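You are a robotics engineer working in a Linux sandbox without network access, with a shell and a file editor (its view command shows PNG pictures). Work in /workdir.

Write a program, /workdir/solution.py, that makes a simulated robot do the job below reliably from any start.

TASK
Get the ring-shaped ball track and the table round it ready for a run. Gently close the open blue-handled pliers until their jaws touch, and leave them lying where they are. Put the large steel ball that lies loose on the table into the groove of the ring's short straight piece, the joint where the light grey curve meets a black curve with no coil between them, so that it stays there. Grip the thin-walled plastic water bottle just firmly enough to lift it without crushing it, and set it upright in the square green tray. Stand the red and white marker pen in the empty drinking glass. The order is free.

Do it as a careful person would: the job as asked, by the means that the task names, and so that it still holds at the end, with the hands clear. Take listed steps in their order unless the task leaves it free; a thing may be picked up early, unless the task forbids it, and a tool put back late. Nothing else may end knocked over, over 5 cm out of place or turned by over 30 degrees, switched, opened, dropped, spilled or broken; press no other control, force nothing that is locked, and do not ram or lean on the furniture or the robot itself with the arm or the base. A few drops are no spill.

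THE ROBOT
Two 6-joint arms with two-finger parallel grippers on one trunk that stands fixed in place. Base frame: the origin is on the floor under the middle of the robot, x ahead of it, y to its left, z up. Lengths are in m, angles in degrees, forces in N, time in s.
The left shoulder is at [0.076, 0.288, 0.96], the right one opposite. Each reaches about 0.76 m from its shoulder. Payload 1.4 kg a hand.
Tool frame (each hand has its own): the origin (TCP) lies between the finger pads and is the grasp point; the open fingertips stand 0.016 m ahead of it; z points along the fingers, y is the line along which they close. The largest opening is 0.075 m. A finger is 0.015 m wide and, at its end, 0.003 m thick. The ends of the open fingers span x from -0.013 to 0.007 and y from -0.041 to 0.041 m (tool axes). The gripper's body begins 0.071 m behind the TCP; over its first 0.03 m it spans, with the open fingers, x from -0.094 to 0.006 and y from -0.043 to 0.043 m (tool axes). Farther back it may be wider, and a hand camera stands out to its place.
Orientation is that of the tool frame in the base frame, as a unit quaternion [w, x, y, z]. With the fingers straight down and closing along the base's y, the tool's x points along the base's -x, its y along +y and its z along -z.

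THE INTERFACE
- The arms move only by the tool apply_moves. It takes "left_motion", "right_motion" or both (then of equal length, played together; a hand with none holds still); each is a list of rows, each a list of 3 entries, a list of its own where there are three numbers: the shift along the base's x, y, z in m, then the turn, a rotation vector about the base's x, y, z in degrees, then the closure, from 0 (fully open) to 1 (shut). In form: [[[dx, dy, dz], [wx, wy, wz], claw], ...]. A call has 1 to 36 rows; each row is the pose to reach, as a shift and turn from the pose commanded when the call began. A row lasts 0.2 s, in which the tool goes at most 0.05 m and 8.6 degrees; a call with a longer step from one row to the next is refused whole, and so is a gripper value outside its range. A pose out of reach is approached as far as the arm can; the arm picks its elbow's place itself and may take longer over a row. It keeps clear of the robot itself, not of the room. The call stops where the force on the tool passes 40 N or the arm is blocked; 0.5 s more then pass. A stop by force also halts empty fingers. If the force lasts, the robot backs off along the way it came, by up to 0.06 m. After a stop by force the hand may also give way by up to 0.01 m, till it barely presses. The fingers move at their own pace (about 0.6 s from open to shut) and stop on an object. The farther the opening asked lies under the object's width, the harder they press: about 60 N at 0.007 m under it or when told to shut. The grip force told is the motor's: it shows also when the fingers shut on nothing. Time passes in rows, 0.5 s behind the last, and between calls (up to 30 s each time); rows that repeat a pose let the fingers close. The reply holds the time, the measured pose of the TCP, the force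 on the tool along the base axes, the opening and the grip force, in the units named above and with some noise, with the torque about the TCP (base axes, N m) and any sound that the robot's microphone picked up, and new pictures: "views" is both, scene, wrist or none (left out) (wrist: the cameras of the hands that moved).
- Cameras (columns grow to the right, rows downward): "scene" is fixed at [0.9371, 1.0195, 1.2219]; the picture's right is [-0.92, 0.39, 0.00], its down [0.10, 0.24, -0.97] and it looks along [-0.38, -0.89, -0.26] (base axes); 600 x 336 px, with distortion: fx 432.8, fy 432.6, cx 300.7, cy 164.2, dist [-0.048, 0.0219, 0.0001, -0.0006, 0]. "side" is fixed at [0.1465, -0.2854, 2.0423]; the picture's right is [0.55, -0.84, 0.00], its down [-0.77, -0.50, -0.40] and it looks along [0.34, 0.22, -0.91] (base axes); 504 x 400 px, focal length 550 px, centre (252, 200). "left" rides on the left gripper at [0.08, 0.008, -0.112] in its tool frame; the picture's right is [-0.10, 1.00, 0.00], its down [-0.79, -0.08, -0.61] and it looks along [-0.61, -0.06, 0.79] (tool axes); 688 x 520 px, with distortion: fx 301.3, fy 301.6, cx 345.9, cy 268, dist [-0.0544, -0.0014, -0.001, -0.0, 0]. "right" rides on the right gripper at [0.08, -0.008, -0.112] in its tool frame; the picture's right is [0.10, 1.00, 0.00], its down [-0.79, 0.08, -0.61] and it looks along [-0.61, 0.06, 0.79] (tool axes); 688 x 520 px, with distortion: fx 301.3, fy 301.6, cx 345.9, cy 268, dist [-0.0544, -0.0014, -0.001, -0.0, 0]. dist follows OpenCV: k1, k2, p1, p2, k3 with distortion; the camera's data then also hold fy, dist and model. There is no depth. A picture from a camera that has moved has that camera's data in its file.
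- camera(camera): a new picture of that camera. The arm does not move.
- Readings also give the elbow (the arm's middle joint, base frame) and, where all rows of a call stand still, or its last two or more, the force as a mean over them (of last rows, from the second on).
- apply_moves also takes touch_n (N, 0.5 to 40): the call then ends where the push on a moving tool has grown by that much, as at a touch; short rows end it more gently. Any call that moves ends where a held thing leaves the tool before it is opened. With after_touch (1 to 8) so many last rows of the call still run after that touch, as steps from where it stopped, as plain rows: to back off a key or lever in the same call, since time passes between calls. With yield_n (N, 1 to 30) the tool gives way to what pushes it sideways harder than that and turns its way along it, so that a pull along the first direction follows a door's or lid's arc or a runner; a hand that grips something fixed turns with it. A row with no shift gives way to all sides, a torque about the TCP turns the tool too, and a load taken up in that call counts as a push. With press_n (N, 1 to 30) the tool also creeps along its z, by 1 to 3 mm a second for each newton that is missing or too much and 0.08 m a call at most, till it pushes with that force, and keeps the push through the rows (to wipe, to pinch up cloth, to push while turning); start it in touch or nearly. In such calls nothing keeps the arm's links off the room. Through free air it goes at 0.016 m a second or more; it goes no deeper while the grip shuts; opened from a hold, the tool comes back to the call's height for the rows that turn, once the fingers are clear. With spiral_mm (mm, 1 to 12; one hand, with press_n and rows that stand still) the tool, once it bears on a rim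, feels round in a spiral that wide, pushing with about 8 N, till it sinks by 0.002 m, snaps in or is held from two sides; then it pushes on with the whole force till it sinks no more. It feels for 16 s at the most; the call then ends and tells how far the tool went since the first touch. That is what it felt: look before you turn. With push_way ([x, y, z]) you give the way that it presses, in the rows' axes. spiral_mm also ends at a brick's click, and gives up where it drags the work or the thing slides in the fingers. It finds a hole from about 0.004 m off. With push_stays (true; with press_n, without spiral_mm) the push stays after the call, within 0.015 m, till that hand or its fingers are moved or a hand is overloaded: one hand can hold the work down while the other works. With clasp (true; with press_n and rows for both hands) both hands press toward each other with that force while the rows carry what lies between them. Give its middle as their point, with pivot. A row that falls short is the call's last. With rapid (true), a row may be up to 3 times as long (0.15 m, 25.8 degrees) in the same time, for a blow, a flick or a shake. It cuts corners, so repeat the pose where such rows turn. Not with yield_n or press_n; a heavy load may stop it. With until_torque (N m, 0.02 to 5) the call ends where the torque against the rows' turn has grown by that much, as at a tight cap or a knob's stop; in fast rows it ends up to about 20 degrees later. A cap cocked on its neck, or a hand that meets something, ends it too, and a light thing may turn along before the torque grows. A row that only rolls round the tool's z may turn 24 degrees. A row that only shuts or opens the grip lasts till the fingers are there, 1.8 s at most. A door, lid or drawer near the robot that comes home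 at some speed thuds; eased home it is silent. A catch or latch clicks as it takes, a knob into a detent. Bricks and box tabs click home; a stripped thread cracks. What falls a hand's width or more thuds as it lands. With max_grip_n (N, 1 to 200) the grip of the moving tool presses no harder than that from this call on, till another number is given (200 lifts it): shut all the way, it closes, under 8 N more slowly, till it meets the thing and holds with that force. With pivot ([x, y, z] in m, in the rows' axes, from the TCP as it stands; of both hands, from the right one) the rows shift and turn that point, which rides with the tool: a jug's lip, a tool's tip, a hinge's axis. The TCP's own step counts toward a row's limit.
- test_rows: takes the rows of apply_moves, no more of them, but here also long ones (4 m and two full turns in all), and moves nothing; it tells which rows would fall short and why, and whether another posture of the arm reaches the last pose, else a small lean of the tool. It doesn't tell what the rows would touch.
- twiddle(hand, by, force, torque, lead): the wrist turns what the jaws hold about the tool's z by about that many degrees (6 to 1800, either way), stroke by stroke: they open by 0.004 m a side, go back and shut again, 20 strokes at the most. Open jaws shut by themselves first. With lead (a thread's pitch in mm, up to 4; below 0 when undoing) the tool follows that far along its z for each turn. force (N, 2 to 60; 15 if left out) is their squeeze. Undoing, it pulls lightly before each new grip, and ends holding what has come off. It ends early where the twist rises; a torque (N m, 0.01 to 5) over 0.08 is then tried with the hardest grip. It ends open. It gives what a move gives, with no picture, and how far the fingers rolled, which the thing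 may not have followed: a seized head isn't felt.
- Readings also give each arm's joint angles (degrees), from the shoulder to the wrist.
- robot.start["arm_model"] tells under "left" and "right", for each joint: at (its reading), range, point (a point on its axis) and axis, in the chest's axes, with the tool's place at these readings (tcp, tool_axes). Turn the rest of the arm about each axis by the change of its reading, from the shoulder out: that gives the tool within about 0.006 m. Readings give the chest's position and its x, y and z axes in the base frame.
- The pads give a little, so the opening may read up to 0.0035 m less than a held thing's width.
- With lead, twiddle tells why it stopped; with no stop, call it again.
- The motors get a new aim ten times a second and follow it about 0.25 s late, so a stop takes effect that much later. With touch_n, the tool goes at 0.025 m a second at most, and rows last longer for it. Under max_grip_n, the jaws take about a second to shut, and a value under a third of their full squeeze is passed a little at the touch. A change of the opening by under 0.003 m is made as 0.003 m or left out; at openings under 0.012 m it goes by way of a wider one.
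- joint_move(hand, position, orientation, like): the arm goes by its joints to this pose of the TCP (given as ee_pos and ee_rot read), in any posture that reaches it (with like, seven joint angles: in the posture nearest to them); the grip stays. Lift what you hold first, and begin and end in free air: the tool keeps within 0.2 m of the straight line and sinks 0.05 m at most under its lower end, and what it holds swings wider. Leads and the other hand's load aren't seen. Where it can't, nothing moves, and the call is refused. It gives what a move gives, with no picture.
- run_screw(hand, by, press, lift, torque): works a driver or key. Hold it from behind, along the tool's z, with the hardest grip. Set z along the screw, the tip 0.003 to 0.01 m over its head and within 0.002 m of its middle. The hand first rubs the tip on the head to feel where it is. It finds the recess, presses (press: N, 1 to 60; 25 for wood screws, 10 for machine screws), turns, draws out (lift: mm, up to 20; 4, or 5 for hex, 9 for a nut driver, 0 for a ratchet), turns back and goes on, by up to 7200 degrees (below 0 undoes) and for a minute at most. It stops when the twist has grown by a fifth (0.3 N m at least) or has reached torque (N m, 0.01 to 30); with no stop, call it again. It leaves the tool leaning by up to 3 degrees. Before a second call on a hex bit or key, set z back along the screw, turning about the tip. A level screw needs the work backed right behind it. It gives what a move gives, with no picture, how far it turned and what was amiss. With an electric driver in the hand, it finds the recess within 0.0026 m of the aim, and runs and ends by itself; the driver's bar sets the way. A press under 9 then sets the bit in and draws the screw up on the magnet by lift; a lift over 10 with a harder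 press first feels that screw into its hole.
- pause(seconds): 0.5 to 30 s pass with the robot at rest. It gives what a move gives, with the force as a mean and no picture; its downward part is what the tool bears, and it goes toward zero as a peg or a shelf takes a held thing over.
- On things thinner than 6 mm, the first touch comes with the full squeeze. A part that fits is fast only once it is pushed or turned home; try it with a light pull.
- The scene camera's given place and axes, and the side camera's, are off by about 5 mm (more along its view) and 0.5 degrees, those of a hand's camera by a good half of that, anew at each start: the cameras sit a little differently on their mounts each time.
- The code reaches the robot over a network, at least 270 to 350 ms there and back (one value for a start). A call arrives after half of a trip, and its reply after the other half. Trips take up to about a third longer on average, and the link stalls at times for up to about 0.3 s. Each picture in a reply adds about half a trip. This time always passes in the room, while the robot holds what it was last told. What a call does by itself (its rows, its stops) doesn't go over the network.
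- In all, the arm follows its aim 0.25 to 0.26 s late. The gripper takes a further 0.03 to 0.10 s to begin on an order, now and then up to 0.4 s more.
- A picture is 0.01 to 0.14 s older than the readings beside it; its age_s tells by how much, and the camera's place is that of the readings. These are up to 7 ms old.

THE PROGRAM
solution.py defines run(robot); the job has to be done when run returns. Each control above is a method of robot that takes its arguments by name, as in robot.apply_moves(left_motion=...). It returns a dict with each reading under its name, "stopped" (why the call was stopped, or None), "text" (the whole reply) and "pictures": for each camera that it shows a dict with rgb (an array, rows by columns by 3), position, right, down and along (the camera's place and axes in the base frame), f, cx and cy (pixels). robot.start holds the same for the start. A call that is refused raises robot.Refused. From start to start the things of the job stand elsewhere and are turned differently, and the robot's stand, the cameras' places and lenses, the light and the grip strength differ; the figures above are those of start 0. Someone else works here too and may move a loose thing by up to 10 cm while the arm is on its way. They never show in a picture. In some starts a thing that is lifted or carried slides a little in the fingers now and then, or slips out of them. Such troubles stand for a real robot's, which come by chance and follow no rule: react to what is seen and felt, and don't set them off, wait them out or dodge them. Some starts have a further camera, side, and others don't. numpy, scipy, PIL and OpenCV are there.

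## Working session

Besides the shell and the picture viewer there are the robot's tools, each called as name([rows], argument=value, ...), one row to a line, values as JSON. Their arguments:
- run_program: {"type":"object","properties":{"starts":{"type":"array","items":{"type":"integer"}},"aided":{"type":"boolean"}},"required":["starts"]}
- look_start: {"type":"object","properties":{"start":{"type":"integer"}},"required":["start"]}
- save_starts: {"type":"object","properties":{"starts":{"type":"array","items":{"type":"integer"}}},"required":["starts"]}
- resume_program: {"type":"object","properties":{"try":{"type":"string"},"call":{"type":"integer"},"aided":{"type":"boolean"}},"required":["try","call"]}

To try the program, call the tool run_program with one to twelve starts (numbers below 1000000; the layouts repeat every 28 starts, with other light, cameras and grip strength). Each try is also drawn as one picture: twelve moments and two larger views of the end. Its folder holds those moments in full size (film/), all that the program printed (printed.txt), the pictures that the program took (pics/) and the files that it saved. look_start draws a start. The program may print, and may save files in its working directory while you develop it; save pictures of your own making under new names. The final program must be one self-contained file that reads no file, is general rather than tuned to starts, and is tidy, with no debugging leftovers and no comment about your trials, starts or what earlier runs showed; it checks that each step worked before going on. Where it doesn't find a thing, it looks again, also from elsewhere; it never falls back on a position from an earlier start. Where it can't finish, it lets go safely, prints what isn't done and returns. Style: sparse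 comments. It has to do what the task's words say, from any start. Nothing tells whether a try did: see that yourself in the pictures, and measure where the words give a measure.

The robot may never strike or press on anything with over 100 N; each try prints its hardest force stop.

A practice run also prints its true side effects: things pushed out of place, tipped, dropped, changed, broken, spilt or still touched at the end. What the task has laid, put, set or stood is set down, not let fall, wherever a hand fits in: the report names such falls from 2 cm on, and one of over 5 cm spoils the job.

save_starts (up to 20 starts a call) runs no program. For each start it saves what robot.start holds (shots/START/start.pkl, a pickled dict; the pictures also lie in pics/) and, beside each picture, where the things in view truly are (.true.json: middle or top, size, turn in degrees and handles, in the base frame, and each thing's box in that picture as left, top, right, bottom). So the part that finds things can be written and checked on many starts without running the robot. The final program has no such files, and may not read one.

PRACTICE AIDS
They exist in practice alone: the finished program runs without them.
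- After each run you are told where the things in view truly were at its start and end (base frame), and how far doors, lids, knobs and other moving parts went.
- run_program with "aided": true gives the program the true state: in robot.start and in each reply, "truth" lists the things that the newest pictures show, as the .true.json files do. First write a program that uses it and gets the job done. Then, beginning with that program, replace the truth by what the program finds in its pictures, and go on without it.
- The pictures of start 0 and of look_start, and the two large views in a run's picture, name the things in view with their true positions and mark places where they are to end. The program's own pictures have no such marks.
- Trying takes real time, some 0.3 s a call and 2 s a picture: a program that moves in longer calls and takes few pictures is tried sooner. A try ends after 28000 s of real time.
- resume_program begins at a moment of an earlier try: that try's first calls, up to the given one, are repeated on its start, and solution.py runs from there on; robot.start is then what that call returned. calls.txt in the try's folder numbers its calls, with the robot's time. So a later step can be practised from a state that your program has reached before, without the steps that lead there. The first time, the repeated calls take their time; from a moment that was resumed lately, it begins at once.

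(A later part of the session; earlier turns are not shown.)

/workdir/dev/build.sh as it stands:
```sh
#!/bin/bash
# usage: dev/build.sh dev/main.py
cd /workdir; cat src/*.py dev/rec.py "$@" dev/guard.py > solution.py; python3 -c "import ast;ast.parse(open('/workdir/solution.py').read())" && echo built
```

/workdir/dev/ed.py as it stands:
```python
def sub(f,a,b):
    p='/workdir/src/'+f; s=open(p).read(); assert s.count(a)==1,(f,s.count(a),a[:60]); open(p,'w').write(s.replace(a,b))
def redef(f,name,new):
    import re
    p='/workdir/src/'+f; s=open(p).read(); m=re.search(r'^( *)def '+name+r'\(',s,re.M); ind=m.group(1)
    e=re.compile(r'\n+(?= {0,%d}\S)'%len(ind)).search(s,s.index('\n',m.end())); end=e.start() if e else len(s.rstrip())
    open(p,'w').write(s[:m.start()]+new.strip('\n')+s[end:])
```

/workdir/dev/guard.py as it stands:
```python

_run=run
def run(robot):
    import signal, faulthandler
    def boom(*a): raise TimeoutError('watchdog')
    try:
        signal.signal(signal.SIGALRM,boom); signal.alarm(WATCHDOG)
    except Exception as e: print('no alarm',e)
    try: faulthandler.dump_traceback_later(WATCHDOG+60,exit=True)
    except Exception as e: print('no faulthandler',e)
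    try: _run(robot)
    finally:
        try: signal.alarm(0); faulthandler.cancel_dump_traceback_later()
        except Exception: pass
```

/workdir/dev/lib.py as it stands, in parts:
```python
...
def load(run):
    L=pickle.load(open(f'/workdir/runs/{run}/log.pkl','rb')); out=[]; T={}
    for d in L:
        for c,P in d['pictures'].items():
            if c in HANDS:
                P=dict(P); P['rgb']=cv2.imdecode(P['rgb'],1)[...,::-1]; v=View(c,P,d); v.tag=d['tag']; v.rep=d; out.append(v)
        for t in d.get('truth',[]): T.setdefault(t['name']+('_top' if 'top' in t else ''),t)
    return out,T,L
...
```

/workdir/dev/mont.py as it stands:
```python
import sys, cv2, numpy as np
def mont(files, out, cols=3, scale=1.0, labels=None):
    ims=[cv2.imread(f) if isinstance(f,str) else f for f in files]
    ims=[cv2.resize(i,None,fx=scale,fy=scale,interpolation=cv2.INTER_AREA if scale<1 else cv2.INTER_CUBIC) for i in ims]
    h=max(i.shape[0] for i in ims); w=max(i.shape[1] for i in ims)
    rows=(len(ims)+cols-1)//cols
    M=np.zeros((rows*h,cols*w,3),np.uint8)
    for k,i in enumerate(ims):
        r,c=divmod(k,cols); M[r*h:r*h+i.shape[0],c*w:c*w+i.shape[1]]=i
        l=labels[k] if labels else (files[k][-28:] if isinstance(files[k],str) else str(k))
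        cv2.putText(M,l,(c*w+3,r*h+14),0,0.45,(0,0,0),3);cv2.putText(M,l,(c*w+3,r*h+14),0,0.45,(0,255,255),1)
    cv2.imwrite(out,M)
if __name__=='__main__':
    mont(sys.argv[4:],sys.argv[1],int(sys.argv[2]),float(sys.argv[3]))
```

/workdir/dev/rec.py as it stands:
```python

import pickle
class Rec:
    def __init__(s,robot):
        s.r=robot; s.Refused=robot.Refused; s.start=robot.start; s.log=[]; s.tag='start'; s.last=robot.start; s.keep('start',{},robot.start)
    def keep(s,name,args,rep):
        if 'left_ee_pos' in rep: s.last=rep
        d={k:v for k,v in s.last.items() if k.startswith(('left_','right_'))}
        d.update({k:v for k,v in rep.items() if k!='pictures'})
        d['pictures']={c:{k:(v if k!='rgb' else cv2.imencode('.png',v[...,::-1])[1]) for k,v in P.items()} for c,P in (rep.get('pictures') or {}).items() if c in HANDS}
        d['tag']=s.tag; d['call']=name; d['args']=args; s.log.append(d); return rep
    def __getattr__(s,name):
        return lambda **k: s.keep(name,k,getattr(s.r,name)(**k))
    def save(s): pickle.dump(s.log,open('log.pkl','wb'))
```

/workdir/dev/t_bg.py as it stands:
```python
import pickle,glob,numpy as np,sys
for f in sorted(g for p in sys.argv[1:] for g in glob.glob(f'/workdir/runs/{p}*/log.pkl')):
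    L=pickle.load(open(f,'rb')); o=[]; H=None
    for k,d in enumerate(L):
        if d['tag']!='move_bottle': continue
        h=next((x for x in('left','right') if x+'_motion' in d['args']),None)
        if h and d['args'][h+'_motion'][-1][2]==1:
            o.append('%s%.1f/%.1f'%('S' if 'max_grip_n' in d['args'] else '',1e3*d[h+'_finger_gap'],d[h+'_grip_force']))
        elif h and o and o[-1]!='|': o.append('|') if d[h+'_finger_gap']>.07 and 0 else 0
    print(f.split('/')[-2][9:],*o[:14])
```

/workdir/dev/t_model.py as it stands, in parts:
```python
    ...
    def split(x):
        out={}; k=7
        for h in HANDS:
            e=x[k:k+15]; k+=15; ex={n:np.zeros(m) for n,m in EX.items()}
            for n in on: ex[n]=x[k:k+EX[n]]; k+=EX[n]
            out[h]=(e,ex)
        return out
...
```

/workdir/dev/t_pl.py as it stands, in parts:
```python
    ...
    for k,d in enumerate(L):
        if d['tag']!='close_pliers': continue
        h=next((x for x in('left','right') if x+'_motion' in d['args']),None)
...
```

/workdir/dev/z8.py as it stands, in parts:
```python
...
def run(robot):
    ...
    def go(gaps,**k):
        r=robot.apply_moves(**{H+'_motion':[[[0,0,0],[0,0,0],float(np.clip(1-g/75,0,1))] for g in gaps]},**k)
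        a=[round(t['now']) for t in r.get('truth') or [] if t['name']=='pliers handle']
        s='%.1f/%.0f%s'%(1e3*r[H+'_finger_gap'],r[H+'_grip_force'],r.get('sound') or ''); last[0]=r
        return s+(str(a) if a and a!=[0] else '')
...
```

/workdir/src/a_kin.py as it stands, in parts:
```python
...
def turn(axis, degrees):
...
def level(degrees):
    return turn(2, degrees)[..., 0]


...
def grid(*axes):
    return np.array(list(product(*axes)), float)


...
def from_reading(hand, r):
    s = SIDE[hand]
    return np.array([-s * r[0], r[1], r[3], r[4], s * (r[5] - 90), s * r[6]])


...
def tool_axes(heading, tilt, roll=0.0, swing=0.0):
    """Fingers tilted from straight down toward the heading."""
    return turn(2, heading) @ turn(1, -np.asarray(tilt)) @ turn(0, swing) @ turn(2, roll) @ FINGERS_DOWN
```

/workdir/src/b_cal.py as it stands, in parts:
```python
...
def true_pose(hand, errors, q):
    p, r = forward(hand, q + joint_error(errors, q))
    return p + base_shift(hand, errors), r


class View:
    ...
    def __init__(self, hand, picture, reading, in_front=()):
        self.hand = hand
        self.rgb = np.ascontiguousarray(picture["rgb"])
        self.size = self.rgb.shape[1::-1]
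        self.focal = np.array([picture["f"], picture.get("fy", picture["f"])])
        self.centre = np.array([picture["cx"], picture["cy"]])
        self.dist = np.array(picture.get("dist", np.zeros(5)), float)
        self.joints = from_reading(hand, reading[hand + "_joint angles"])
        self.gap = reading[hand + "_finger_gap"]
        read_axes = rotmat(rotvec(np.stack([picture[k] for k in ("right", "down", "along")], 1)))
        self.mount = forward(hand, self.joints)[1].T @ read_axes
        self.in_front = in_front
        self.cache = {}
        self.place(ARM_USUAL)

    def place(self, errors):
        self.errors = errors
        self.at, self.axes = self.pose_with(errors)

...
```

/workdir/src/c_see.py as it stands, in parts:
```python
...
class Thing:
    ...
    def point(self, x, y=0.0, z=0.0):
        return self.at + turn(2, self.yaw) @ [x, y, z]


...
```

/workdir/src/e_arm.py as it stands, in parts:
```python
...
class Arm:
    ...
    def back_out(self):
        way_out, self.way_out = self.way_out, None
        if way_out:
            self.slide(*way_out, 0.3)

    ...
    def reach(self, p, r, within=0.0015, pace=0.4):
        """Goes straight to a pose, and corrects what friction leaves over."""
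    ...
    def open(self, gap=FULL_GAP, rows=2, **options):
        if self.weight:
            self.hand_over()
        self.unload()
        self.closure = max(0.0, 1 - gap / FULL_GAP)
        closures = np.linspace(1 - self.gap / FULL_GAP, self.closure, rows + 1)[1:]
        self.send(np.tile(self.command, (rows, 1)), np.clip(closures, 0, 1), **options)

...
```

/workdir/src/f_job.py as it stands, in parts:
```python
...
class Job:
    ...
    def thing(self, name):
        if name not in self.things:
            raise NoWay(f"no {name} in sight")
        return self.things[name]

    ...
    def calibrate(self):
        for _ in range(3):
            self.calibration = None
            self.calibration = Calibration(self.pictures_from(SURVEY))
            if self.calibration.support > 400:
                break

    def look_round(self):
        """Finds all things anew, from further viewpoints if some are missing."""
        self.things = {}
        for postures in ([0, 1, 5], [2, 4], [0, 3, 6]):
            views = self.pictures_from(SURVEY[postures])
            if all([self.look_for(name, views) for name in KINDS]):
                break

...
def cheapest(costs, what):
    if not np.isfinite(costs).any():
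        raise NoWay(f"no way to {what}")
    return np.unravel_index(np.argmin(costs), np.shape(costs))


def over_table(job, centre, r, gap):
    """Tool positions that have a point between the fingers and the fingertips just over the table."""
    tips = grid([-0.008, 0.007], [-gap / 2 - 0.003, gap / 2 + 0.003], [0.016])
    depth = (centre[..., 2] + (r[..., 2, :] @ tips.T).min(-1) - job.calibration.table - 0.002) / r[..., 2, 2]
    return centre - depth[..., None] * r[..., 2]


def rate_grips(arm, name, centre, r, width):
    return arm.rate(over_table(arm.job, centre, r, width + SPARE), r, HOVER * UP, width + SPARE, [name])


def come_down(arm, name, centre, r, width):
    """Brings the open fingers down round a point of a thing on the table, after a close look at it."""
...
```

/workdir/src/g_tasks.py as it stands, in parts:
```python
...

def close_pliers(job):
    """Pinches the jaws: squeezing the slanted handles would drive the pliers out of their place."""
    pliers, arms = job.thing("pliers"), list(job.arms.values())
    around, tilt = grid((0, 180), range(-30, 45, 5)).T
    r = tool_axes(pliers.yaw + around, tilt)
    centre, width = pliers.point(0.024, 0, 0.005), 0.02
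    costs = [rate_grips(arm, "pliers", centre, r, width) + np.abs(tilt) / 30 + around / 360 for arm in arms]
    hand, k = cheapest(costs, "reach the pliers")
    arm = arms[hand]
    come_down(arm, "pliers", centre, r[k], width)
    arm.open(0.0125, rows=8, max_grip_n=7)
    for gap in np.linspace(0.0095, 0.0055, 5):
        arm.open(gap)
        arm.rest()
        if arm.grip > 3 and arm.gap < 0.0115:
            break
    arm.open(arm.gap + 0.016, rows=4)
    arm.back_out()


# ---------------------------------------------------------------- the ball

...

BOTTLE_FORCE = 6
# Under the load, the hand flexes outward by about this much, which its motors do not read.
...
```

```bash
cd /workdir && cat dev/lib.py | head -70
```

```text
import sys,glob,pickle,json,time,os
sys.path.insert(0,'/workdir/dev')
from mont import mont
for _f in sorted(glob.glob('/workdir/src/*.py')): exec(compile(open(_f).read(),_f,'exec'))
np.set_printoptions(precision=4,suppress=True,linewidth=170)
def load(run):
    L=pickle.load(open(f'/workdir/runs/{run}/log.pkl','rb')); out=[]; T={}
    for d in L:
        for c,P in d['pictures'].items():
            if c in HANDS:
                P=dict(P); P['rgb']=cv2.imdecode(P['rgb'],1)[...,::-1]; v=View(c,P,d); v.tag=d['tag']; v.rep=d; out.append(v)
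        for t in d.get('truth',[]): T.setdefault(t['name']+('_top' if 'top' in t else ''),t)
    return out,T,L
def scene(run):
    Vs,T,L=load(run); Vs=[v for v in Vs if v.tag=='view']; E,table,P=pickle.load(open(f'/workdir/dev/{run}.cal2','rb'))
    for v,(a,r) in zip(Vs,P): v.at,v.axes,v.errors=a,r,E[v.hand]
    return Vs,T,table
RUNS=['006_start0']+[f'008_start{n}' for n in (2,5,6,7,11,16,17,18,21)]
def calib(run,Vs):
    E,table,P=pickle.load(open(f'/workdir/runs/{run}/cal.pkl','rb'))
    C=Calibration.__new__(Calibration); C.errors,C.table,C.views=E,table,[v for v in Vs if v.tag=='view'][-14:]
    for v,(a,r) in zip(C.views,P): v.at,v.axes,v.errors=a,r,E[v.hand]
    return C
def draw(v,pts,im=None,col=(0,0,255),s=1):
    im=cv2.resize(v.rgb[...,::-1],None,fx=s,fy=s,interpolation=cv2.INTER_CUBIC) if im is None else im
    for u in v.project(np.array(pts)): 
        if u[0]>-900: cv2.circle(im,tuple(np.round((u+.5)*s-.5).astype(int)),1,col,-1)
    return im
def located(run):
    Vs,T,L=load(run); C=calib(run,Vs); V=[v for v in Vs if v.tag not in('view','start')]; o=pickle.load(open('/workdir/dev/012.loc','rb'))[run]
    for v,p in zip(V,o['V']): v.at,v.axes,v.errors,v.support=p
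    f=lambda d:{k:Thing(**t) for k,t in d.items() if t}
    return V,C,f(o['th']),f(o['th2']),T,L
def crop(v,point,half=.03,size=200):
    u=v.project(np.array([point]))[0]; s=half*v.focal[0]/norm(point-v.at)
    M=np.array([[2*s/size,0,u[0]-s],[0,2*s/size,u[1]-s]])
    return cv2.warpAffine(v.rgb[...,::-1],M,(size,size),flags=cv2.INTER_CUBIC|cv2.WARP_INVERSE_MAP)
def opened(run):
    "views by call number (with the poses the program gave them), notes, things at each round, log"
    L=pickle.load(open(f'/workdir/runs/{run}/log.pkl','rb')); N=pickle.load(open(f'/workdir/runs/{run}/notes.pkl','rb')); V={}
    for k,at,axes,errors,support,front in N['poses']:
        d=L[k]; (c,P),=d['pictures'].items(); P=dict(P); P['rgb']=cv2.imdecode(P['rgb'],1)[...,::-1]
        v=View(c,P,d,front); v.at,v.axes,v.errors,v.support,v.tag,v.k=at,axes,errors,support,d['tag'],k; V[k]=v
    return V,N['notes'],[(k,{n:Thing(**t) for n,t in T.items()}) for k,T in N['rounds']],L
def things_at(R,k): return [T for n,T in R if n<=k][-1]
def truth_at(L,k,name):
    for d in L[k::-1]:
        for t in d.get('truth',[]):
            if t['name']==name and 'centre' in t: return t
def job_at(run,k):
    "a Job as it stood after the last round before call k (no robot)"
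    import types
    V,N,R,L=opened(run); E,table,_=pickle.load(open(f'/workdir/runs/{run}/cal.pkl','rb'))
    job=Job(types.SimpleNamespace(start=L[k])); job.things=things_at(R,k)
    job.calibration=types.SimpleNamespace(table=table,errors=E)
    for h,a in job.arms.items(): a.errors=E[h]
    return job,V,L
```

```bash
cd /workdir && cat > /tmp/pl2.py <<'EOF'
import sys; sys.path.insert(0,'/workdir/dev')
from lib import *
for f in sorted(glob.glob('/workdir/runs/03[35]_*/log.pkl')+glob.glob('/workdir/runs/024_*/log.pkl')):
    run=f.split('/')[-2]; L=pickle.load(open(f,'rb')); N=pickle.load(open(f.replace('log','notes'),'rb'))
    ks=[k for k,d in enumerate(L) if d['tag']=='close_pliers' and any(x+'_motion' in d['args'] and d['args'][x+'_motion'][-1][2]>.8 for x in HANDS)]
    k=ks[-1]; d=L[k]; h=next(x for x in HANDS if x+'_motion' in d['args'])
    E=[p[3] for p in N['poses'] if p[0]<k][-1]
    p,r=true_pose(h,E,from_reading(h,d[h+'_joint angles']))
    table=pickle.load(open(f.replace('log','cal'),'rb'))[1]
    R=[x for x in N['rounds'] if x[0]>k][0][1]['pliers']
    A=turn(2,R['yaw']); tips=p+np.array([[-.008,0,.016],[.007,0,.016]])@r.T
    loc=(tips-R['at'])@A; rr=A.T@r
    print(run[4:],h[0],'gap %.1f/%2.0f'%(1e3*L[k+1][h+'_finger_gap'],L[k+1][h+'_grip_force']),'tips x',np.round(loc[:,0]*1e3,1),'z',np.round(loc[:,2]*1e3,1),'tilt',round(np.degrees(np.arcsin(rr[0,2]))),'roll',round(np.degrees(np.arcsin(rr[2,1]))),'yaw',round(np.degrees(np.arcsin(rr[0,1]))))
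EOF
OMP_NUM_THREADS=1 python3 /tmp/pl2.py
```

```text
start149261 r gap 9.1/25 tips x [34.3 19.8] z [5.6 1.7] tilt 15 roll -1 yaw -1
start2235 r gap 9.9/ 6 tips x [33.4 18.4] z [3.7 2.4] tilt 5 roll 0 yaw -1
start268524 l gap 9.0/22 tips x [34.5 20.4] z [6.1 0.9] tilt 20 roll 0 yaw -4
start41572 r gap 11.2/ 7 tips x [16.3 31.2] z [3.1 4.6] tilt 5 roll 0 yaw 0
start453869 l gap 9.9/14 tips x [32.2 18.1] z [7.7 2.6] tilt 20 roll 0 yaw -4
start481463 r gap 10.0/ 5 tips x [33.1 18.6] z [ 3.6 -0.3] tilt 15 roll 0 yaw -2
start587486 r gap 10.0/ 5 tips x [35.4 21.3] z [8.8 3.7] tilt 20 roll 0 yaw -1
start686153 l gap 8.7/27 tips x [34.3 20.8] z [8.2 1.8] tilt 25 roll 0 yaw -2
start68981 l gap 10.4/ 6 tips x [32.9 18.8] z [7.  1.9] tilt 20 roll -1 yaw -3
start862136 l gap 9.0/ 5 tips x [37.  22.3] z [5.2 2.6] tilt 10 roll 0 yaw -2
start864309 l gap 8.0/34 tips x [37.5 22.8] z [6.2 3.4] tilt 11 roll 0 yaw -5
start891457 r gap 9.9/14 tips x [32.9 18.4] z [6.8 2.9] tilt 15 roll 0 yaw -2
start179753 r gap 9.6/ 5 tips x [36.  21.5] z [7.2 3.4] tilt 15 roll 0 yaw -1
start255497 r gap 9.8/ 4 tips x [35.2 20.7] z [5.8 2. ] tilt 15 roll -1 yaw -3
start255588 l gap 9.0/25 tips x [34.5 20.5] z [7.6 2.5] tilt 20 roll 0 yaw -4
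start448467 r gap 9.6/ 6 tips x [35.3 20.3] z [2.4 2.4] tilt 0 roll 0 yaw 0
start462241 l gap 9.0/ 6 tips x [35.4 21.4] z [7.4 2.1] tilt 20 roll 0 yaw -3
start516151 l gap 9.0/ 4 tips x [35.  21.5] z [11.4  4.9] tilt 26 roll 0 yaw -3
start634138 r gap 9.0/17 tips x [33.9 19. ] z [4.5 3.2] tilt 5 roll 0 yaw -4
start648595 r gap 9.1/24 tips x [35.1 20.4] z [4.2 1.6] tilt 10 roll 0 yaw -1
start721117 l gap 7.9/ 8 tips x [38.6 23.9] z [6.3 3.4] tilt 11 roll 0 yaw -2
start830056 r gap 8.7/34 tips x [35. 20.] z [2.2 1. ] tilt 5 roll 0 yaw -1
start900776 l gap 8.6/28 tips x [36.9 22.1] z [5.3 2.6] tilt 10 roll 0 yaw -1
start947953 l gap 9.2/52 tips x [32.5 19. ] z [8.1 1.8] tilt 25 roll 0 yaw -2
start137488 l gap 9.5/10 tips x [34.4 19.6] z [4.9 2.4] tilt 10 roll 0 yaw -3
start272104 l gap 8.1/35 tips x [37.5 23.4] z [8.9 3.7] tilt 20 roll 0 yaw -4
start277072 r gap 11.4/ 6 tips x [30.3 17.3] z [9.  1.5] tilt 30 roll 0 yaw -2
start283549 r gap 9.2/24 tips x [33.5 19. ] z [5.4 1.4] tilt 15 roll 0 yaw 0
start284791 r gap 9.2/22 tips x [35.1 20.4] z [2.9 0.3] tilt 10 roll 0 yaw -6
start354030 r gap 9.9/ 7 tips x [35.2 20.2] z [2.6 2.6] tilt 0 roll 0 yaw 1
start433651 l gap 9.5/ 6 tips x [34.2 19.4] z [5.2 2.5] tilt 10 roll 0 yaw -3
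start519810 r gap 9.0/24 tips x [37.5 23.4] z [8.4 3.2] tilt 21 roll 0 yaw 1
start57238 r gap 8.4/23 tips x [34.8 21.9] z [10.7  3.1] tilt 30 roll 0 yaw 1
start785843 r gap 12.5/ 0 tips x [35.9 20.9] z [4.9 3.5] tilt 5 roll 0 yaw 0
start798506 r gap 10.1/ 8 tips x [33.1 18.1] z [1.5 1.6] tilt 0 roll 0 yaw -3
start962632 r gap 11.5/ 7 tips x [14.4 29.4] z [1.5 2.9] tilt 5 roll 0 yaw 1
```

```bash
cd /workdir && cat > dev/z9.py <<'EOF'
WATCHDOG=1000
def pliers_exp(job):
    pliers, arms = job.thing("pliers"), list(job.arms.values())
    around, tilt = grid((0, 180), range(-30, 45, 5)).T
    r = tool_axes(pliers.yaw + around, tilt)
    centre, width = pliers.point(0.016, 0, 0.005), 0.02
    costs = [rate_grips(arm, "pliers", centre, r, width) + np.abs(tilt) / 30 + around / 360 for arm in arms]
    hand, k = cheapest(costs, "reach the pliers")
    arm = arms[hand]
    come_down(arm, "pliers", centre, r[k], width)
    def s():
        a=[round(t['now']) for t in job.reading.get('truth') or [] if t['name']=='pliers handle']
        return '%.1f/%.0f%s%s'%(1e3*arm.gap,arm.grip,job.reading.get('sound') or '',a if a and a!=[0] else '')
    print(arm.hand,'tilt',tilt[k],around[k])
    o=[]
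    for f in (3,3,3,6,6,6):
        arm.open(0,rows=1,max_grip_n=f); a=s(); arm.open(0,rows=1); o.append(a+','+s()); arm.open(0.022)
    print('shut',*o); o=[]
    for f in (3,3,3,6,6,6):
        arm.open(0.007,rows=24,max_grip_n=f); o.append(s()); arm.open(0.022)
    print('ramp',*o)
    arm.open(0.03); arm.back_out()
def run(robot):
    b=Rec(robot)
    try:
        job=Job(b); job.calibrate(); job.look_round(); pliers_exp(job)
    finally: b.save()
EOF
dev/build.sh dev/z9.py
```

```text
built
```

run_program(starts=[283549,721117,57238,947953], aided=true)

```text
start 283549: the program ran to its end; ended at 309 s after 123 calls; force stops 0; side effects: none; picture: runs/039_start283549/film.png
truly, at the start (base frame, m): pliers handle middle [0.409, -0.009, 0.755], turned to 25.0 degrees (shut 0.0, open 30.0); large steel ball middle [0.542, 0.092, 0.759], turned -178.0 degrees; straight track groove top [0.655, 0.192, 0.791], turned -10.0 degrees; water bottle middle [0.772, 0.001, 0.856], turned 172.0 degrees; pin tray top [0.601, -0.163, 0.752], turned -135.0 degrees; marker pen middle [0.516, -0.064, 0.759], turned -135.0 degrees; rinsing glass middle [0.631, 0.052, 0.796], turned 21.0 degrees; coil lead middle [0.483, 0.424, 0.796]; steel ball middle [0.514, 0.376, 0.798], turned -135.0 degrees; taped coil middle [0.517, 0.4, 0.789], turned -98.0 degrees; speckled track curve middle [0.554, 0.266, 0.787], turned -135.0 degrees; long-nose pliers middle [0.446, 0.021, 0.755], turned -45.0 degrees; sensor wire middle [0.581, 0.366, 0.791]; sensor wire middle [0.581, 0.379, 0.792]; jumper wire middle [0.656, 0.385, 0.796]; sensor wire middle [0.46, 0.597, 0.754]
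truly, at the end (base frame, m): pliers handle middle [0.408, 0.004, 0.755], turned to -0.0 degrees (shut 0.0, open 30.0); large steel ball middle [0.542, 0.092, 0.759], turned -178.0 degrees; straight track groove top [0.655, 0.192, 0.791], turned -10.0 degrees; water bottle middle [0.772, 0.001, 0.856], turned 172.0 degrees; pin tray top [0.601, -0.163, 0.752], turned -135.0 degrees; marker pen middle [0.516, -0.064, 0.759], turned -135.0 degrees; rinsing glass middle [0.631, 0.052, 0.796], turned 21.0 degrees; long-nose pliers middle [0.439, 0.02, 0.755], turned -35.0 degrees; pin tray middle [0.601, -0.163, 0.76], turned -135.0 degrees; straight track piece middle [0.654, 0.187, 0.781], turned -10.0 degrees; coil lead middle [0.483, 0.424, 0.796]; speckled track curve middle [0.554, 0.266, 0.787], turned -135.0 degrees; steel ball middle [0.514, 0.376, 0.798], turned -135.0 degrees; taped coil middle [0.517, 0.4, 0.789], turned -98.0 degrees; lid middle [0.772, 0.001, 0.96], turned 172.0 degrees; sensor wire middle [0.46, 0.597, 0.754]
truly, parts that move: pliers handle turns from 0 (shut) to 30 (open) degrees: 25 at the start, -0 to 25 on the way, -0 at the end
right tilt 0.0 180.0
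shut 12.9/6,12.9/6 13.3/2,13.3/2 12.8/6,12.8/7 12.8/7,12.8/7 12.6/6,12.6/6 12.6/6,12.6/6
ramp 12.8/6 12.8/6 12.8/5 12.4/9 12.4/9 12.8/4

start 721117: the program ran to its end; ended at 304 s after 123 calls; force stops 0; side effects: none; picture: runs/039_start721117/film.png
truly, at the start (base frame, m): pliers handle middle [0.374, 0.027, 0.755], turned to 25.0 degrees (shut 0.0, open 30.0); large steel ball middle [0.53, 0.16, 0.759], turned 2.0 degrees; straight track groove top [0.62, 0.227, 0.791], turned -10.0 degrees; water bottle middle [0.753, -0.1, 0.856], turned -116.0 degrees; pin tray top [0.566, -0.127, 0.752], turned -135.0 degrees; marker pen middle [0.506, 0.046, 0.759], turned 138.0 degrees; rinsing glass middle [0.686, 0.055, 0.796], turned -140.0 degrees; pin tray middle [0.566, -0.127, 0.76], turned -135.0 degrees; long-nose pliers middle [0.41, 0.057, 0.755], turned -45.0 degrees; speckled track curve middle [0.518, 0.301, 0.787], turned -135.0 degrees; lid middle [0.753, -0.1, 0.96], turned -116.0 degrees; steel ball middle [0.478, 0.411, 0.798], turned -135.0 degrees
truly, at the end (base frame, m): pliers handle middle [0.373, 0.039, 0.755], turned to -0.0 degrees (shut 0.0, open 30.0); large steel ball middle [0.53, 0.16, 0.759], turned 2.0 degrees; straight track groove top [0.62, 0.227, 0.791], turned -10.0 degrees; water bottle middle [0.753, -0.1, 0.856], turned -116.0 degrees; pin tray top [0.566, -0.127, 0.752], turned -135.0 degrees; marker pen middle [0.506, 0.046, 0.759], turned 138.0 degrees; rinsing glass middle [0.686, 0.055, 0.796], turned -140.0 degrees; long-nose pliers middle [0.404, 0.054, 0.755], turned -37.0 degrees; pin tray middle [0.566, -0.127, 0.76], turned -135.0 degrees; straight track piece middle [0.619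, 0.223, 0.781], turned -10.0 degrees; speckled track curve middle [0.518, 0.301, 0.787], turned -135.0 degrees; lid middle [0.753, -0.1, 0.96], turned -116.0 degrees; silver track curve middle [0.738, 0.262, 0.786], turned -135.0 degrees; sensor wire middle [0.545, 0.402, 0.791]; sensor wire middle [0.546, 0.414, 0.792]; taped coil middle [0.482, 0.435, 0.789], turned -98.0 degrees
truly, parts that move: pliers handle turns from 0 (shut) to 30 (open) degrees: 25 at the start, -0 to 25 on the way, -0 at the end; tare button slides from 0 (shut) to 2 (open) mm: -0 at the start, -0 to -0 on the way, -0 at the end
left tilt 10.0 0.0
shut 10.4/20,10.4/20 11.0/4,11.0/4 11.0/4,11.0/5 10.1/25,10.1/25 10.6/7,10.6/8 10.6/8,10.6/8
ramp 10.4/7 10.4/8 10.4/7 10.4/10 10.4/8 10.1/30

start 57238: the program ran to its end; ended at 309 s after 134 calls; force stops 0; side effects: none; picture: runs/039_start57238/film.png
truly, at the start (base frame, m): pliers handle middle [0.445, -0.044, 0.755], turned to 25.0 degrees (shut 0.0, open 30.0); large steel ball middle [0.598, 0.08, 0.759], turned 31.0 degrees; straight track groove top [0.69, 0.156, 0.791], turned -10.0 degrees; water bottle middle [0.752, -0.082, 0.856], turned 12.0 degrees; pin tray top [0.636, -0.198, 0.752], turned -135.0 degrees; marker pen middle [0.603, -0.047, 0.759], turned 132.0 degrees; rinsing glass middle [0.672, -0.008, 0.796], turned 27.0 degrees; coil lead middle [0.519, 0.388, 0.796]; steel ball middle [0.549, 0.341, 0.798], turned -135.0 degrees; taped coil middle [0.552, 0.365, 0.789], turned -98.0 degrees; long-nose pliers middle [0.481, -0.014, 0.755], turned -45.0 degrees; speckled track curve middle [0.589, 0.231, 0.787], turned -135.0 degrees; sensor wire middle [0.616, 0.331, 0.791];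 sensor wire middle [0.617, 0.344, 0.792]; sensor wire middle [0.496, 0.562, 0.754]; sensor wire middle [0.504, 0.562, 0.755]
truly, at the end (base frame, m): pliers handle middle [0.442, -0.035, 0.755], turned to -0.0 degrees (shut 0.0, open 30.0); large steel ball middle [0.598, 0.08, 0.759], turned 31.0 degrees; straight track groove top [0.69, 0.156, 0.791], turned -10.0 degrees; water bottle middle [0.752, -0.082, 0.856], turned 12.0 degrees; pin tray top [0.636, -0.198, 0.752], turned -135.0 degrees; marker pen middle [0.603, -0.047, 0.759], turned 132.0 degrees; rinsing glass middle [0.672, -0.008, 0.796], turned 27.0 degrees; long-nose pliers middle [0.471, -0.017, 0.755], turned -31.0 degrees; pin tray middle [0.636, -0.198, 0.76], turned -135.0 degrees; straight track piece middle [0.69, 0.152, 0.781], turned -10.0 degrees; speckled track curve middle [0.589, 0.231, 0.787], turned -135.0 degrees; lid middle [0.752, -0.082, 0.96], turned 12.0 degrees; steel ball middle [0.549, 0.341, 0.798], turned -135.0 degrees; taped coil middle [0.552, 0.365, 0.789], turned -98.0 degrees; sensor wire middle [0.496, 0.562, 0.754]; sensor wire middle [0.504, 0.562, 0.755]
truly, parts that move: pliers handle turns from 0 (shut) to 30 (open) degrees: 25 at the start, -0 to 25 on the way, -0 at the end
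right tilt -10.0 180.0
shut 13.4/6,13.4/7 13.7/7,13.7/7 13.7/6,13.7/5 13.7/6,13.7/6 13.4/10,13.4/10 13.4/7,13.4/7
ramp 14.2/2 13.4/6 13.4/5 13.4/8 13.4/7 13.4/10

start 947953: the program ran to its end; ended at 300 s after 123 calls; force stops 0; side effects: none; picture: runs/039_start947953/film.png
truly, at the start (base frame, m): pliers handle middle [0.409, -0.009, 0.755], turned to 25.0 degrees (shut 0.0, open 30.0); large steel ball middle [0.556, 0.076, 0.759], turned 128.0 degrees; straight track groove top [0.655, 0.192, 0.791], turned -10.0 degrees; water bottle middle [0.776, -0.199, 0.856], turned 19.0 degrees; pin tray top [0.601, -0.163, 0.752], turned -135.0 degrees; marker pen middle [0.475, -0.086, 0.759], turned -34.0 degrees; rinsing glass middle [0.738, -0.041, 0.796], turned -119.0 degrees; coil lead middle [0.483, 0.424, 0.796]; taped coil middle [0.517, 0.4, 0.789], turned -98.0 degrees; speckled track curve middle [0.554, 0.266, 0.787], turned -135.0 degrees; sensor wire middle [0.581, 0.366, 0.791]; sensor wire middle [0.581, 0.379, 0.792]; jumper wire middle [0.656, 0.385, 0.796]; jumper wire middle [0.669, 0.368, 0.799]; controller board middle [0.638, 0.407, 0.757], turned 5.0 degrees; long-nose pliers middle [0.446, 0.021, 0.755], turned -45.0 degrees
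truly, at the end (base frame, m): pliers handle middle [0.408, -0.001, 0.755], turned to -0.0 degrees (shut 0.0, open 30.0); large steel ball middle [0.556, 0.076, 0.759], turned 128.0 degrees; straight track groove top [0.655, 0.192, 0.791], turned -10.0 degrees; water bottle middle [0.776, -0.199, 0.856], turned 19.0 degrees; pin tray top [0.601, -0.163, 0.752], turned -135.0 degrees; marker pen middle [0.475, -0.086, 0.759], turned -34.0 degrees; rinsing glass middle [0.738, -0.041, 0.796], turned -119.0 degrees; long-nose pliers middle [0.437, 0.017, 0.755], turned -30.0 degrees; pin tray middle [0.601, -0.163, 0.76], turned -135.0 degrees; straight track piece middle [0.654, 0.187, 0.781], turned -10.0 degrees; speckled track curve middle [0.554, 0.266, 0.787], turned -135.0 degrees; lid middle [0.776, -0.199, 0.96], turned 19.0 degrees; silver track curve middle [0.773, 0.227, 0.786], turned -135.0 degrees; sensor wire middle [0.581, 0.366, 0.791]; sensor wire middle [0.581, 0.379, 0.792]; taped coil middle [0.517, 0.4, 0.789], turned -98.0 degrees
truly, parts that move: pliers handle turns from 0 (shut) to 30 (open) degrees: 25 at the start, -0 to 25 on the way, -0 at the end
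left tilt 25.0 0.0
shut 12.6/8,12.6/7 12.2/6,12.2/6 12.2/6,12.2/6 12.0/9,12.0/9 12.4/4,12.4/4 12.0/8,12.0/8
ramp 12.0/6 12.4/3 12.2/4 12.0/4 11.8/5 11.8/6
```

```bash
cd /workdir && python3 dev/t_bg.py 035 033 | cut -c1-170
```

```text
179753 S63.2/6.9 S63.2/7.2 62.9/6.9 62.9/6.9 62.9/6.9 62.9/6.7 62.9/6.4 62.9/6.5 62.9/6.3 62.9/6.6
255497 S62.1/9.6 S62.1/10.8 62.1/10.2 62.1/9.4 62.1/10.0 62.1/9.5 62.1/9.2 62.1/9.7
255588 S61.9/9.9 S61.9/9.9 61.9/10.2 61.9/9.6 61.9/10.4 61.9/9.5 61.9/9.6 61.9/9.9 61.9/9.6
448467 S61.1/10.0 S61.1/10.4 61.1/10.2 61.1/10.1 61.1/10.0 61.1/10.4 61.1/9.8 61.1/10.2
462241 S31.4/6.6 S31.4/6.4 31.4/6.7 S61.6/8.2 S61.6/8.4 61.6/7.8 61.6/7.4 61.6/8.1 61.6/9.0 61.6/7.7 61.6/8.1
516151 S62.9/5.8 S62.9/5.7 62.9/5.4 62.9/4.9 62.9/5.1 62.9/5.1 62.9/5.2 62.9/4.6 62.9/5.4
634138 S62.5/3.7 S62.5/3.5 61.8/8.1 61.8/7.9 61.8/7.5 61.8/7.1 61.8/7.6 61.8/7.7
648595 S61.2/4.8 S61.2/5.0 61.0/5.0
721117 S61.6/9.3 S61.6/9.1 61.6/8.7 61.6/8.9 61.6/8.4 61.6/8.5 61.6/8.7 61.4/8.2
830056 S31.1/5.7 S31.1/5.7 31.1/5.8 S62.6/3.2 S62.6/3.7 61.9/8.1 61.9/8.3 61.9/8.3 61.9/8.2 61.9/8.4 61.9/8.0
900776 S62.8/6.7 S62.8/6.3 62.8/6.1 62.8/6.3 62.8/6.4 62.8/6.0 62.8/6.4 62.8/5.9 62.8/5.9
947953 S62.2/9.3 S62.2/9.4 61.9/8.4 61.9/8.5 61.9/7.9 61.9/9.0 61.9/9.0 61.9/9.2 61.9/8.4
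137488 S62.4/9.5 S62.4/10.1 62.4/9.6 62.4/9.9 62.4/9.9 62.4/9.3 62.4/9.9 62.4/9.0 62.4/9.9
272104 S61.8/8.5 S61.8/8.1 61.8/7.5 61.8/7.4 61.8/7.4 61.8/7.1 61.8/7.4 61.8/7.5
277072 S61.7/8.0 S61.7/8.2 61.7/8.0 61.7/8.1 61.7/7.9 61.7/8.0 61.7/8.0
283549 S31.3/6.4 S31.3/6.4 31.3/6.0 S61.2/6.2 S61.2/6.2 35.7/12.4 S60.9/9.9 S60.9/9.4 S60.9/9.9 60.9/9.9 60.9/9.5 60.5/8.0 60.5/8.3 60.5/7.9
284791 S60.7/8.5 S60.7/8.8 60.7/8.4
354030 S62.7/4.7 S62.7/5.2 61.4/6.6 61.4/6.7 61.4/7.0 61.4/6.2 61.2/6.5 61.2/6.3 61.2/5.1
433651 S62.1/9.6 S62.1/9.4 62.1/9.2 62.1/9.3 61.6/6.5 61.6/6.7 61.6/6.6 61.6/6.9 61.6/7.1
519810 S61.8/7.3 S61.8/7.9 61.8/7.5 61.8/7.4 61.8/6.9 61.8/7.8 61.8/7.2
57238 S61.9/9.4 S61.9/9.8 61.9/9.3 61.9/9.6 61.9/9.3 61.9/9.2 61.9/9.4 61.9/10.1
785843 S31.0/6.8 S31.0/6.3 31.0/7.0 S62.7/7.7 S62.7/7.0 62.7/7.2 62.7/7.3 62.7/7.4 62.7/7.5 62.7/7.4 62.7/7.2
798506 S62.3/9.2 S62.3/9.2 62.3/9.8 62.3/9.0 62.3/9.8 62.3/9.1 62.3/9.3
962632 S62.7/7.5 S62.7/7.0 62.7/6.6 62.7/6.6 62.7/7.0 62.7/7.0 62.7/6.6 62.7/6.7 62.7/6.8
```

```bash
cd /workdir && cp -r src keep/src_039 && cat > /tmp/e1.py <<'EOF'
exec(open('/workdir/dev/ed.py').read())
redef('g_tasks.py','close_pliers','''def close_pliers(job):
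    """Pinches the jaws at their root: squeezing the slanted handles would drive the pliers out of their place."""
    pliers, arms = job.thing("pliers"), list(job.arms.values())
    around, tilt = grid((0, 180), range(-30, 45, 5)).T
    r = tool_axes(pliers.yaw + around, tilt)
    centre, width = pliers.point(0.015, 0, 0.005), 0.02
    costs = [rate_grips(arm, "pliers", centre, r, width) + np.abs(tilt) / 30 + around / 360 for arm in arms]
    hand, k = cheapest(costs, "reach the pliers")
    arm = arms[hand]
    centre, r = come_down(arm, "pliers", centre, r[k], width)
    for again in range(3):
        if again:  # the fingers may have met the pivot
            arm.reach(over_table(job, centre + 0.004 * again * level(pliers.yaw), r, width + SPARE) + 0.002 * UP, r)
        arm.open(width + 0.004)
        arm.open(0.006, rows=36, max_grip_n=PLIERS_FORCE)
        shut = arm.gap < JAWS_WIDTH and arm.grip > PLIERS_FORCE / 2
        arm.open(width + 0.008, rows=4)
        if shut:
            break
    arm.back_out()
''')
sub('g_tasks.py','''the pliers

def pliers_shut''','''the pliers

PLIERS_FORCE = 4
JAWS_WIDTH = 0.0145


def pliers_shut''')
sub('g_tasks.py','BOTTLE_FORCE = 6','BOTTLE_FORCE = 4')
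EOF
python3 /tmp/e1.py; sed -n 1,40p src/g_tasks.py; cat dev/mock.py | head -70; cat /tmp/m.sh
```

```text
# ---------------------------------------------------------------- the pliers

PLIERS_FORCE = 4
JAWS_WIDTH = 0.0145


def pliers_shut(job):
    return "pliers" in job.things and job.things["pliers"].opening <= 2


def close_pliers(job):
    """Pinches the jaws at their root: squeezing the slanted handles would drive the pliers out of their place."""
    pliers, arms = job.thing("pliers"), list(job.arms.values())
    around, tilt = grid((0, 180), range(-30, 45, 5)).T
    r = tool_axes(pliers.yaw + around, tilt)
    centre, width = pliers.point(0.015, 0, 0.005), 0.02
    costs = [rate_grips(arm, "pliers", centre, r, width) + np.abs(tilt) / 30 + around / 360 for arm in arms]
    hand, k = cheapest(costs, "reach the pliers")
    arm = arms[hand]
    centre, r = come_down(arm, "pliers", centre, r[k], width)
    for again in range(3):
        if again:  # the fingers may have met the pivot
            arm.reach(over_table(job, centre + 0.004 * again * level(pliers.yaw), r, width + SPARE) + 0.002 * UP, r)
        arm.open(width + 0.004)
        arm.open(0.006, rows=36, max_grip_n=PLIERS_FORCE)
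        shut = arm.gap < JAWS_WIDTH and arm.grip > PLIERS_FORCE / 2
        arm.open(width + 0.008, rows=4)
        if shut:
            break
    arm.back_out()


# ---------------------------------------------------------------- the ball

def ball_seated(job):
    return "seated ball" in job.things


# kinematic mock: perfect arms, perception replaced by truth. usage: mock.py tasks starts...
exec(open('/workdir/dev/lib.py').read()); exec(open('/workdir/dev/truth.py').read())
import types
class Mock:
    class Refused(Exception): pass
    def __init__(s,n):
        s.start=pickle.load(open(f'/workdir/shots/{n}/start.pkl','rb')); s.st={k:v for k,v in s.start.items() if k!='pictures'}
        s.st.update(stopped=None); s.q={h:from_reading(h,s.st[h+'_joint angles']) for h in HANDS}; s.n=0; s.rows=0; s.width=0; s.trace=[]
    def rep(s):
        s.n+=1
        for h in HANDS: s.st[h+'_joint angles']=to_reading(h,s.q[h]); s.st[h+'_ee_pos']=forward(h,s.q[h])[0].tolist()
        return dict(s.st,pictures={})
    def joint_move(s,hand,position,orientation,like): s.q[hand]=from_reading(hand,like); return s.rep()
    def pause(s,seconds): return s.rep()
    def camera(s,camera): return dict(pictures={camera:s.start['pictures'][camera]})
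    def apply_moves(s,**k):
        for h in HANDS:
            rows=k.get(h+'_motion')
            if not rows: continue
            assert 1<=len(rows)<=36,len(rows)
            p0,r0=forward(h,s.q[h]); pl,rl=p0,r0
            for d,w,c in rows:
                p,r=p0+d,rotmat(np.radians(w))@r0
                assert norm(p-pl)<=.05 and np.degrees(norm(rotvec(r@rl.T)))<=8.6 and 0<=c<=1,(p-pl,np.degrees(norm(rotvec(r@rl.T))),c)
                pl,rl=p,r; q=inverse(h,p,r); s.rows+=1
                if slack(q)<-2: print('   ROW SHORT',q)
                if np.isfinite(q).all(): s.q[h]=q
                s.trace.append((h,s.q[h]))
            s.st[h+'_finger_gap']=max(FULL_GAP*(1-c),s.width if c>.87 else 0); s.st[h+'_grip_force']=6*(c>.87)
        return s.rep()

bottle_shift=lambda j,v: np.zeros(3)
bottle_slid=pen_slid=lambda *a: False
tray_in_place=lambda *a: True
find_standing_pen=lambda views,glass: Thing(glass.at,0)
Arm.look=lambda self,at_load=False,refit=True: None
Job.see_close=lambda s,n,v: s.thing(n)
def mock_round(job):
    for a in job.arms.values(): a.park()
    T=job.things
    if 'standing pen' in T: T.pop('pen',None)
    if 'ball' in T and norm(T['ball'].at-T['ring'].at)<.02: T['seated ball']=Thing(T.pop('ball').at+.05*UP)
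Job.look_round=mock_round
Job.confirm=lambda s,name,view,p,r:(p,r)
def wrap(step,done,do,w):
    def f(job):
        m=job.robot; t=time.time(); m.width=w; c=m.n; rows=m.rows; m.note=''
        try:
            do(job)
            if do==close_pliers: job.things['pliers'].opening=0
        finally: OUT.append('%s %s%.0fs'%(do.__name__[:11],m.note,time.time()-t))
    STEPS[step]=(done,f)
for (step,(done,do)),w in zip(list(STEPS.items()),(.009,.018,.064,.018)): wrap(step,done,do,w)
_gb=grip_bottle
def grip_bottle(arm,p,r,radius,*a):
    M.width=2*radius; q=arm.solve(p,r); b=arm.job.thing('bottle').at
    M.note+='(%s d%.0f h%.0f t%.0f e%.0f)'%(arm.hand[0],1e3*(b-p)[:2]@unit(r[:2,2]),1e3*(p-b)[2],np.degrees(np.arccos(-r[2,2])),q[2]); _gb(arm,p,r,radius,*a)
_ch=cheapest
def cheapest(costs,what):
    k=_ch(costs,what); M.note+='%s%.1f '%('lr'[k[0]] if len(k)>1 else '',np.min(costs)); return k
def mock_cal(job):
    job.calibration=types.SimpleNamespace(table=.75,errors={h:ARM_USUAL for h in HANDS},locate=lambda v:None)
    job.things=true_things(shot_truth(job.robot.k)); job.on_table=[t.at[:2].copy() for t in job.things.values()]+[job.things["ring"].point(*p)[:2] for p in circle(.15,12)+[0,.17]]
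    if SHAKE: shake(job)
    job.things['bottle'].at[0]+=float(os.environ.get('FAR',0))
Job.calibrate=mock_cal
SHAKE=int(os.environ.get('SHAKE',0))
def shake(job):
    rnd=np.random.default_rng(job.robot.k+100*SHAKE); name=rnd.choice(['ball','pen','glass','bottle','tray','pliers']); t=job.things[name]; at=t.at.copy()
    R={'ball':.012,'pen':.012,'glass':.04,'bottle':.032,'tray':.06,'pliers':.03}[name]
cd /workdir; export OMP_NUM_THREADS=1
timeout 560 python3 dev/mock.py $(seq 0 2 27) > /tmp/m0.txt 2>&1 &
timeout 560 python3 dev/mock.py $(seq 1 2 27) > /tmp/m1.txt 2>&1 &
wait; cat /tmp/m0.txt /tmp/m1.txt | sort -n
```

```bash
cd /workdir; time bash /tmp/m.sh | cut -c1-170; dev/build.sh dev/y6.py
```

```text
0 close_plier l0.7 0s | seat_ball l2.3 1s | move_bottle 0.6 (r d0 h112 t80 e75)0.0 2s | stand_pen l5.5 2.8 2s | stand_pen l2.2 1.2 1s | all done calls 145
1 close_plier r0.0 0s | seat_ball l1.6 1s | move_bottle 0.6 (r d0 h112 t80 e71)0.0 2s | stand_pen r1.0 0.5 4s | all done calls 118
2 close_plier r0.0 0s | seat_ball l0.9 2s | move_bottle 0.6 (r d0 h112 t80 e94)0.0 2s | stand_pen r1.3 0.1 4s | all done calls 128
3 close_plier r0.9 0s | seat_ball l3.4 1s | move_bottle r1.3 (r d2 h206 t95 e49)0.8 2s | move_bottle 0.6 (r d0 h112 t80 e111)0.0 3s | stand_pen r3.3 1.8 3s | stand_pen l1
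4 close_plier l0.9 0s | seat_ball l2.6 1s | move_bottle 1.6 (r d5 h113 t80 e50)0.0 1s | stand_pen r0.8 0.1 3s | all done calls 122
5 close_plier l0.3 0s | seat_ball l1.2 1s | move_bottle 1.2 (r d5 h113 t80 e55)0.0 2s | stand_pen r2.6 0.5 3s | all done calls 116
6 close_plier r0.9 0s | seat_ball l3.6 1s | move_bottle 1.3 (r d5 h113 t75 e59)0.0 2s | stand_pen r2.3 0.1 4s | all done calls 117
7 close_plier l0.3 0s | seat_ball l1.1 1s | move_bottle 1.6 (r d5 h113 t80 e50)0.1 2s | stand_pen l1.7 0.2 3s | all done calls 123
8 close_plier l0.3 0s | seat_ball l1.0 2s | move_bottle 1.1 (r d5 h113 t75 e72)0.0 3s | stand_pen r0.2 0.1 4s | all done calls 119
9 close_plier r0.0 0s | seat_ball l0.9 2s | move_bottle 0.6 (r d0 h112 t80 e68)0.1 2s | stand_pen r0.7 0.1 4s | all done calls 120
10 close_plier r0.0 0s | seat_ball l1.9 1s | move_bottle 1.1 (r d5 h113 t75 e104)0.0 4s | stand_pen l1.9 0.1 4s | all done calls 122
11 close_plier l0.7 0s | seat_ball l2.2 1s | move_bottle 1.2 (r d5 h113 t75 e61)0.1 2s | stand_pen r4.2 2.7 2s | stand_pen l2.4 1.5 1s | all done calls 149
12 close_plier r0.9 0s | seat_ball l3.9 0s | move_bottle 0.7 (r d0 h112 t80 e65)0.0 2s | stand_pen r0.8 0.5 3s | all done calls 123
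13 close_plier l0.7 0s | seat_ball l2.2 1s | move_bottle 0.9 (r d0 h112 t80 e57)0.0 2s | stand_pen r1.1 0.7 2s | all done calls 122
14 close_plier l0.3 0s | seat_ball l1.6 1s | move_bottle 0.6 (r d0 h112 t80 e69)0.0 2s | stand_pen l1.6 0.5 2s | all done calls 118
15 close_plier l0.3 0s | seat_ball l1.5 2s | move_bottle 0.6 (r d0 h112 t80 e71)0.0 2s | stand_pen l1.5 0.1 4s | all done calls 118
16 close_plier l0.3 0s | seat_ball l2.7 1s | move_bottle 3.5 (l d5 h113 t80 e42)0.1 3s | stand_pen l1.1 0.1 4s | all done calls 116
17 close_plier l0.7 0s | seat_ball l2.1 1s | move_bottle r1.3 (r d2 h206 t95 e49)2.1 2s | move_bottle 1.1 (r d5 h113 t75 e66)0.0 2s | stand_pen r3.3 0.9 2s | all done cal
18 close_plier l0.7 0s | seat_ball l2.2 1s | move_bottle 1.1 (r d5 h113 t75 e70)0.0 2s | stand_pen l4.8 3.0 2s | stand_pen l2.7 2.0 1s | all done calls 142
19 close_plier r0.0 0s | seat_ball l2.0 1s | move_bottle 1.3 (r d5 h113 t75 e58)0.0 2s | stand_pen r0.3 0.1 3s | all done calls 116
20 close_plier l0.7 0s | seat_ball l2.5 1s | move_bottle 1.3 (r d5 h113 t75 e60)0.0 2s | stand_pen r2.6 1.1 6s | stand_pen l0.5 0.1 4s | all done calls 145
21 close_plier l0.7 0s | seat_ball l2.5 1s | move_bottle r2.2 (r d8 h205 t95 e43)1.0 2s | move_bottle 0.6 (r d0 h112 t80 e78)0.0 3s | stand_pen l2.2 0.1 4s | all done cal
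22 close_plier r0.2 0s | seat_ball l2.7 1s | move_bottle 2.3 (r d5 h113 t75 e45)0.0 2s | stand_pen r2.4 0.7 4s | all done calls 118
23 close_plier r0.2 0s | seat_ball l2.6 1s | move_bottle r0.9 (r d-4 h206 t95 e50)1.0 3s | move_bottle 0.6 (r d0 h112 t80 e109)0.0 3s | stand_pen r2.9 1.8 4s | stand_pen 
24 close_plier r0.0 0s | seat_ball l2.1 1s | move_bottle 1.4 (r d5 h113 t80 e53)0.1 2s | stand_pen l2.2 0.1 4s | all done calls 113
25 close_plier r0.9 0s | seat_ball l3.8 1s | move_bottle 0.9 (r d0 h112 t80 e58)0.0 2s | stand_pen r3.5 0.7 3s | all done calls 120
26 close_plier r0.0 0s | seat_ball l2.1 2s | move_bottle 1.1 (r d0 h112 t80 e54)0.0 2s | stand_pen l1.4 0.1 4s | all done calls 116
27 close_plier l0.7 0s | seat_ball l3.2 1s | move_bottle 1.3 (r d5 h113 t75 e59)0.0 2s | stand_pen l2.2 0.1 4s | all done calls 116
built
real	1m53.450s
user	3m25.701s
sys	0m8.949s
```

```bash
python3 -c "
import random
random.seed(40)
print([28*random.randrange(400,35000)+l for l in (3,17,21,23,16,22,5,12,20,0,10,27)])"
```

```text
[852743, 972709, 69657, 461323, 529468, 389838, 246769, 650508, 519728, 819980, 63738, 979159]
```

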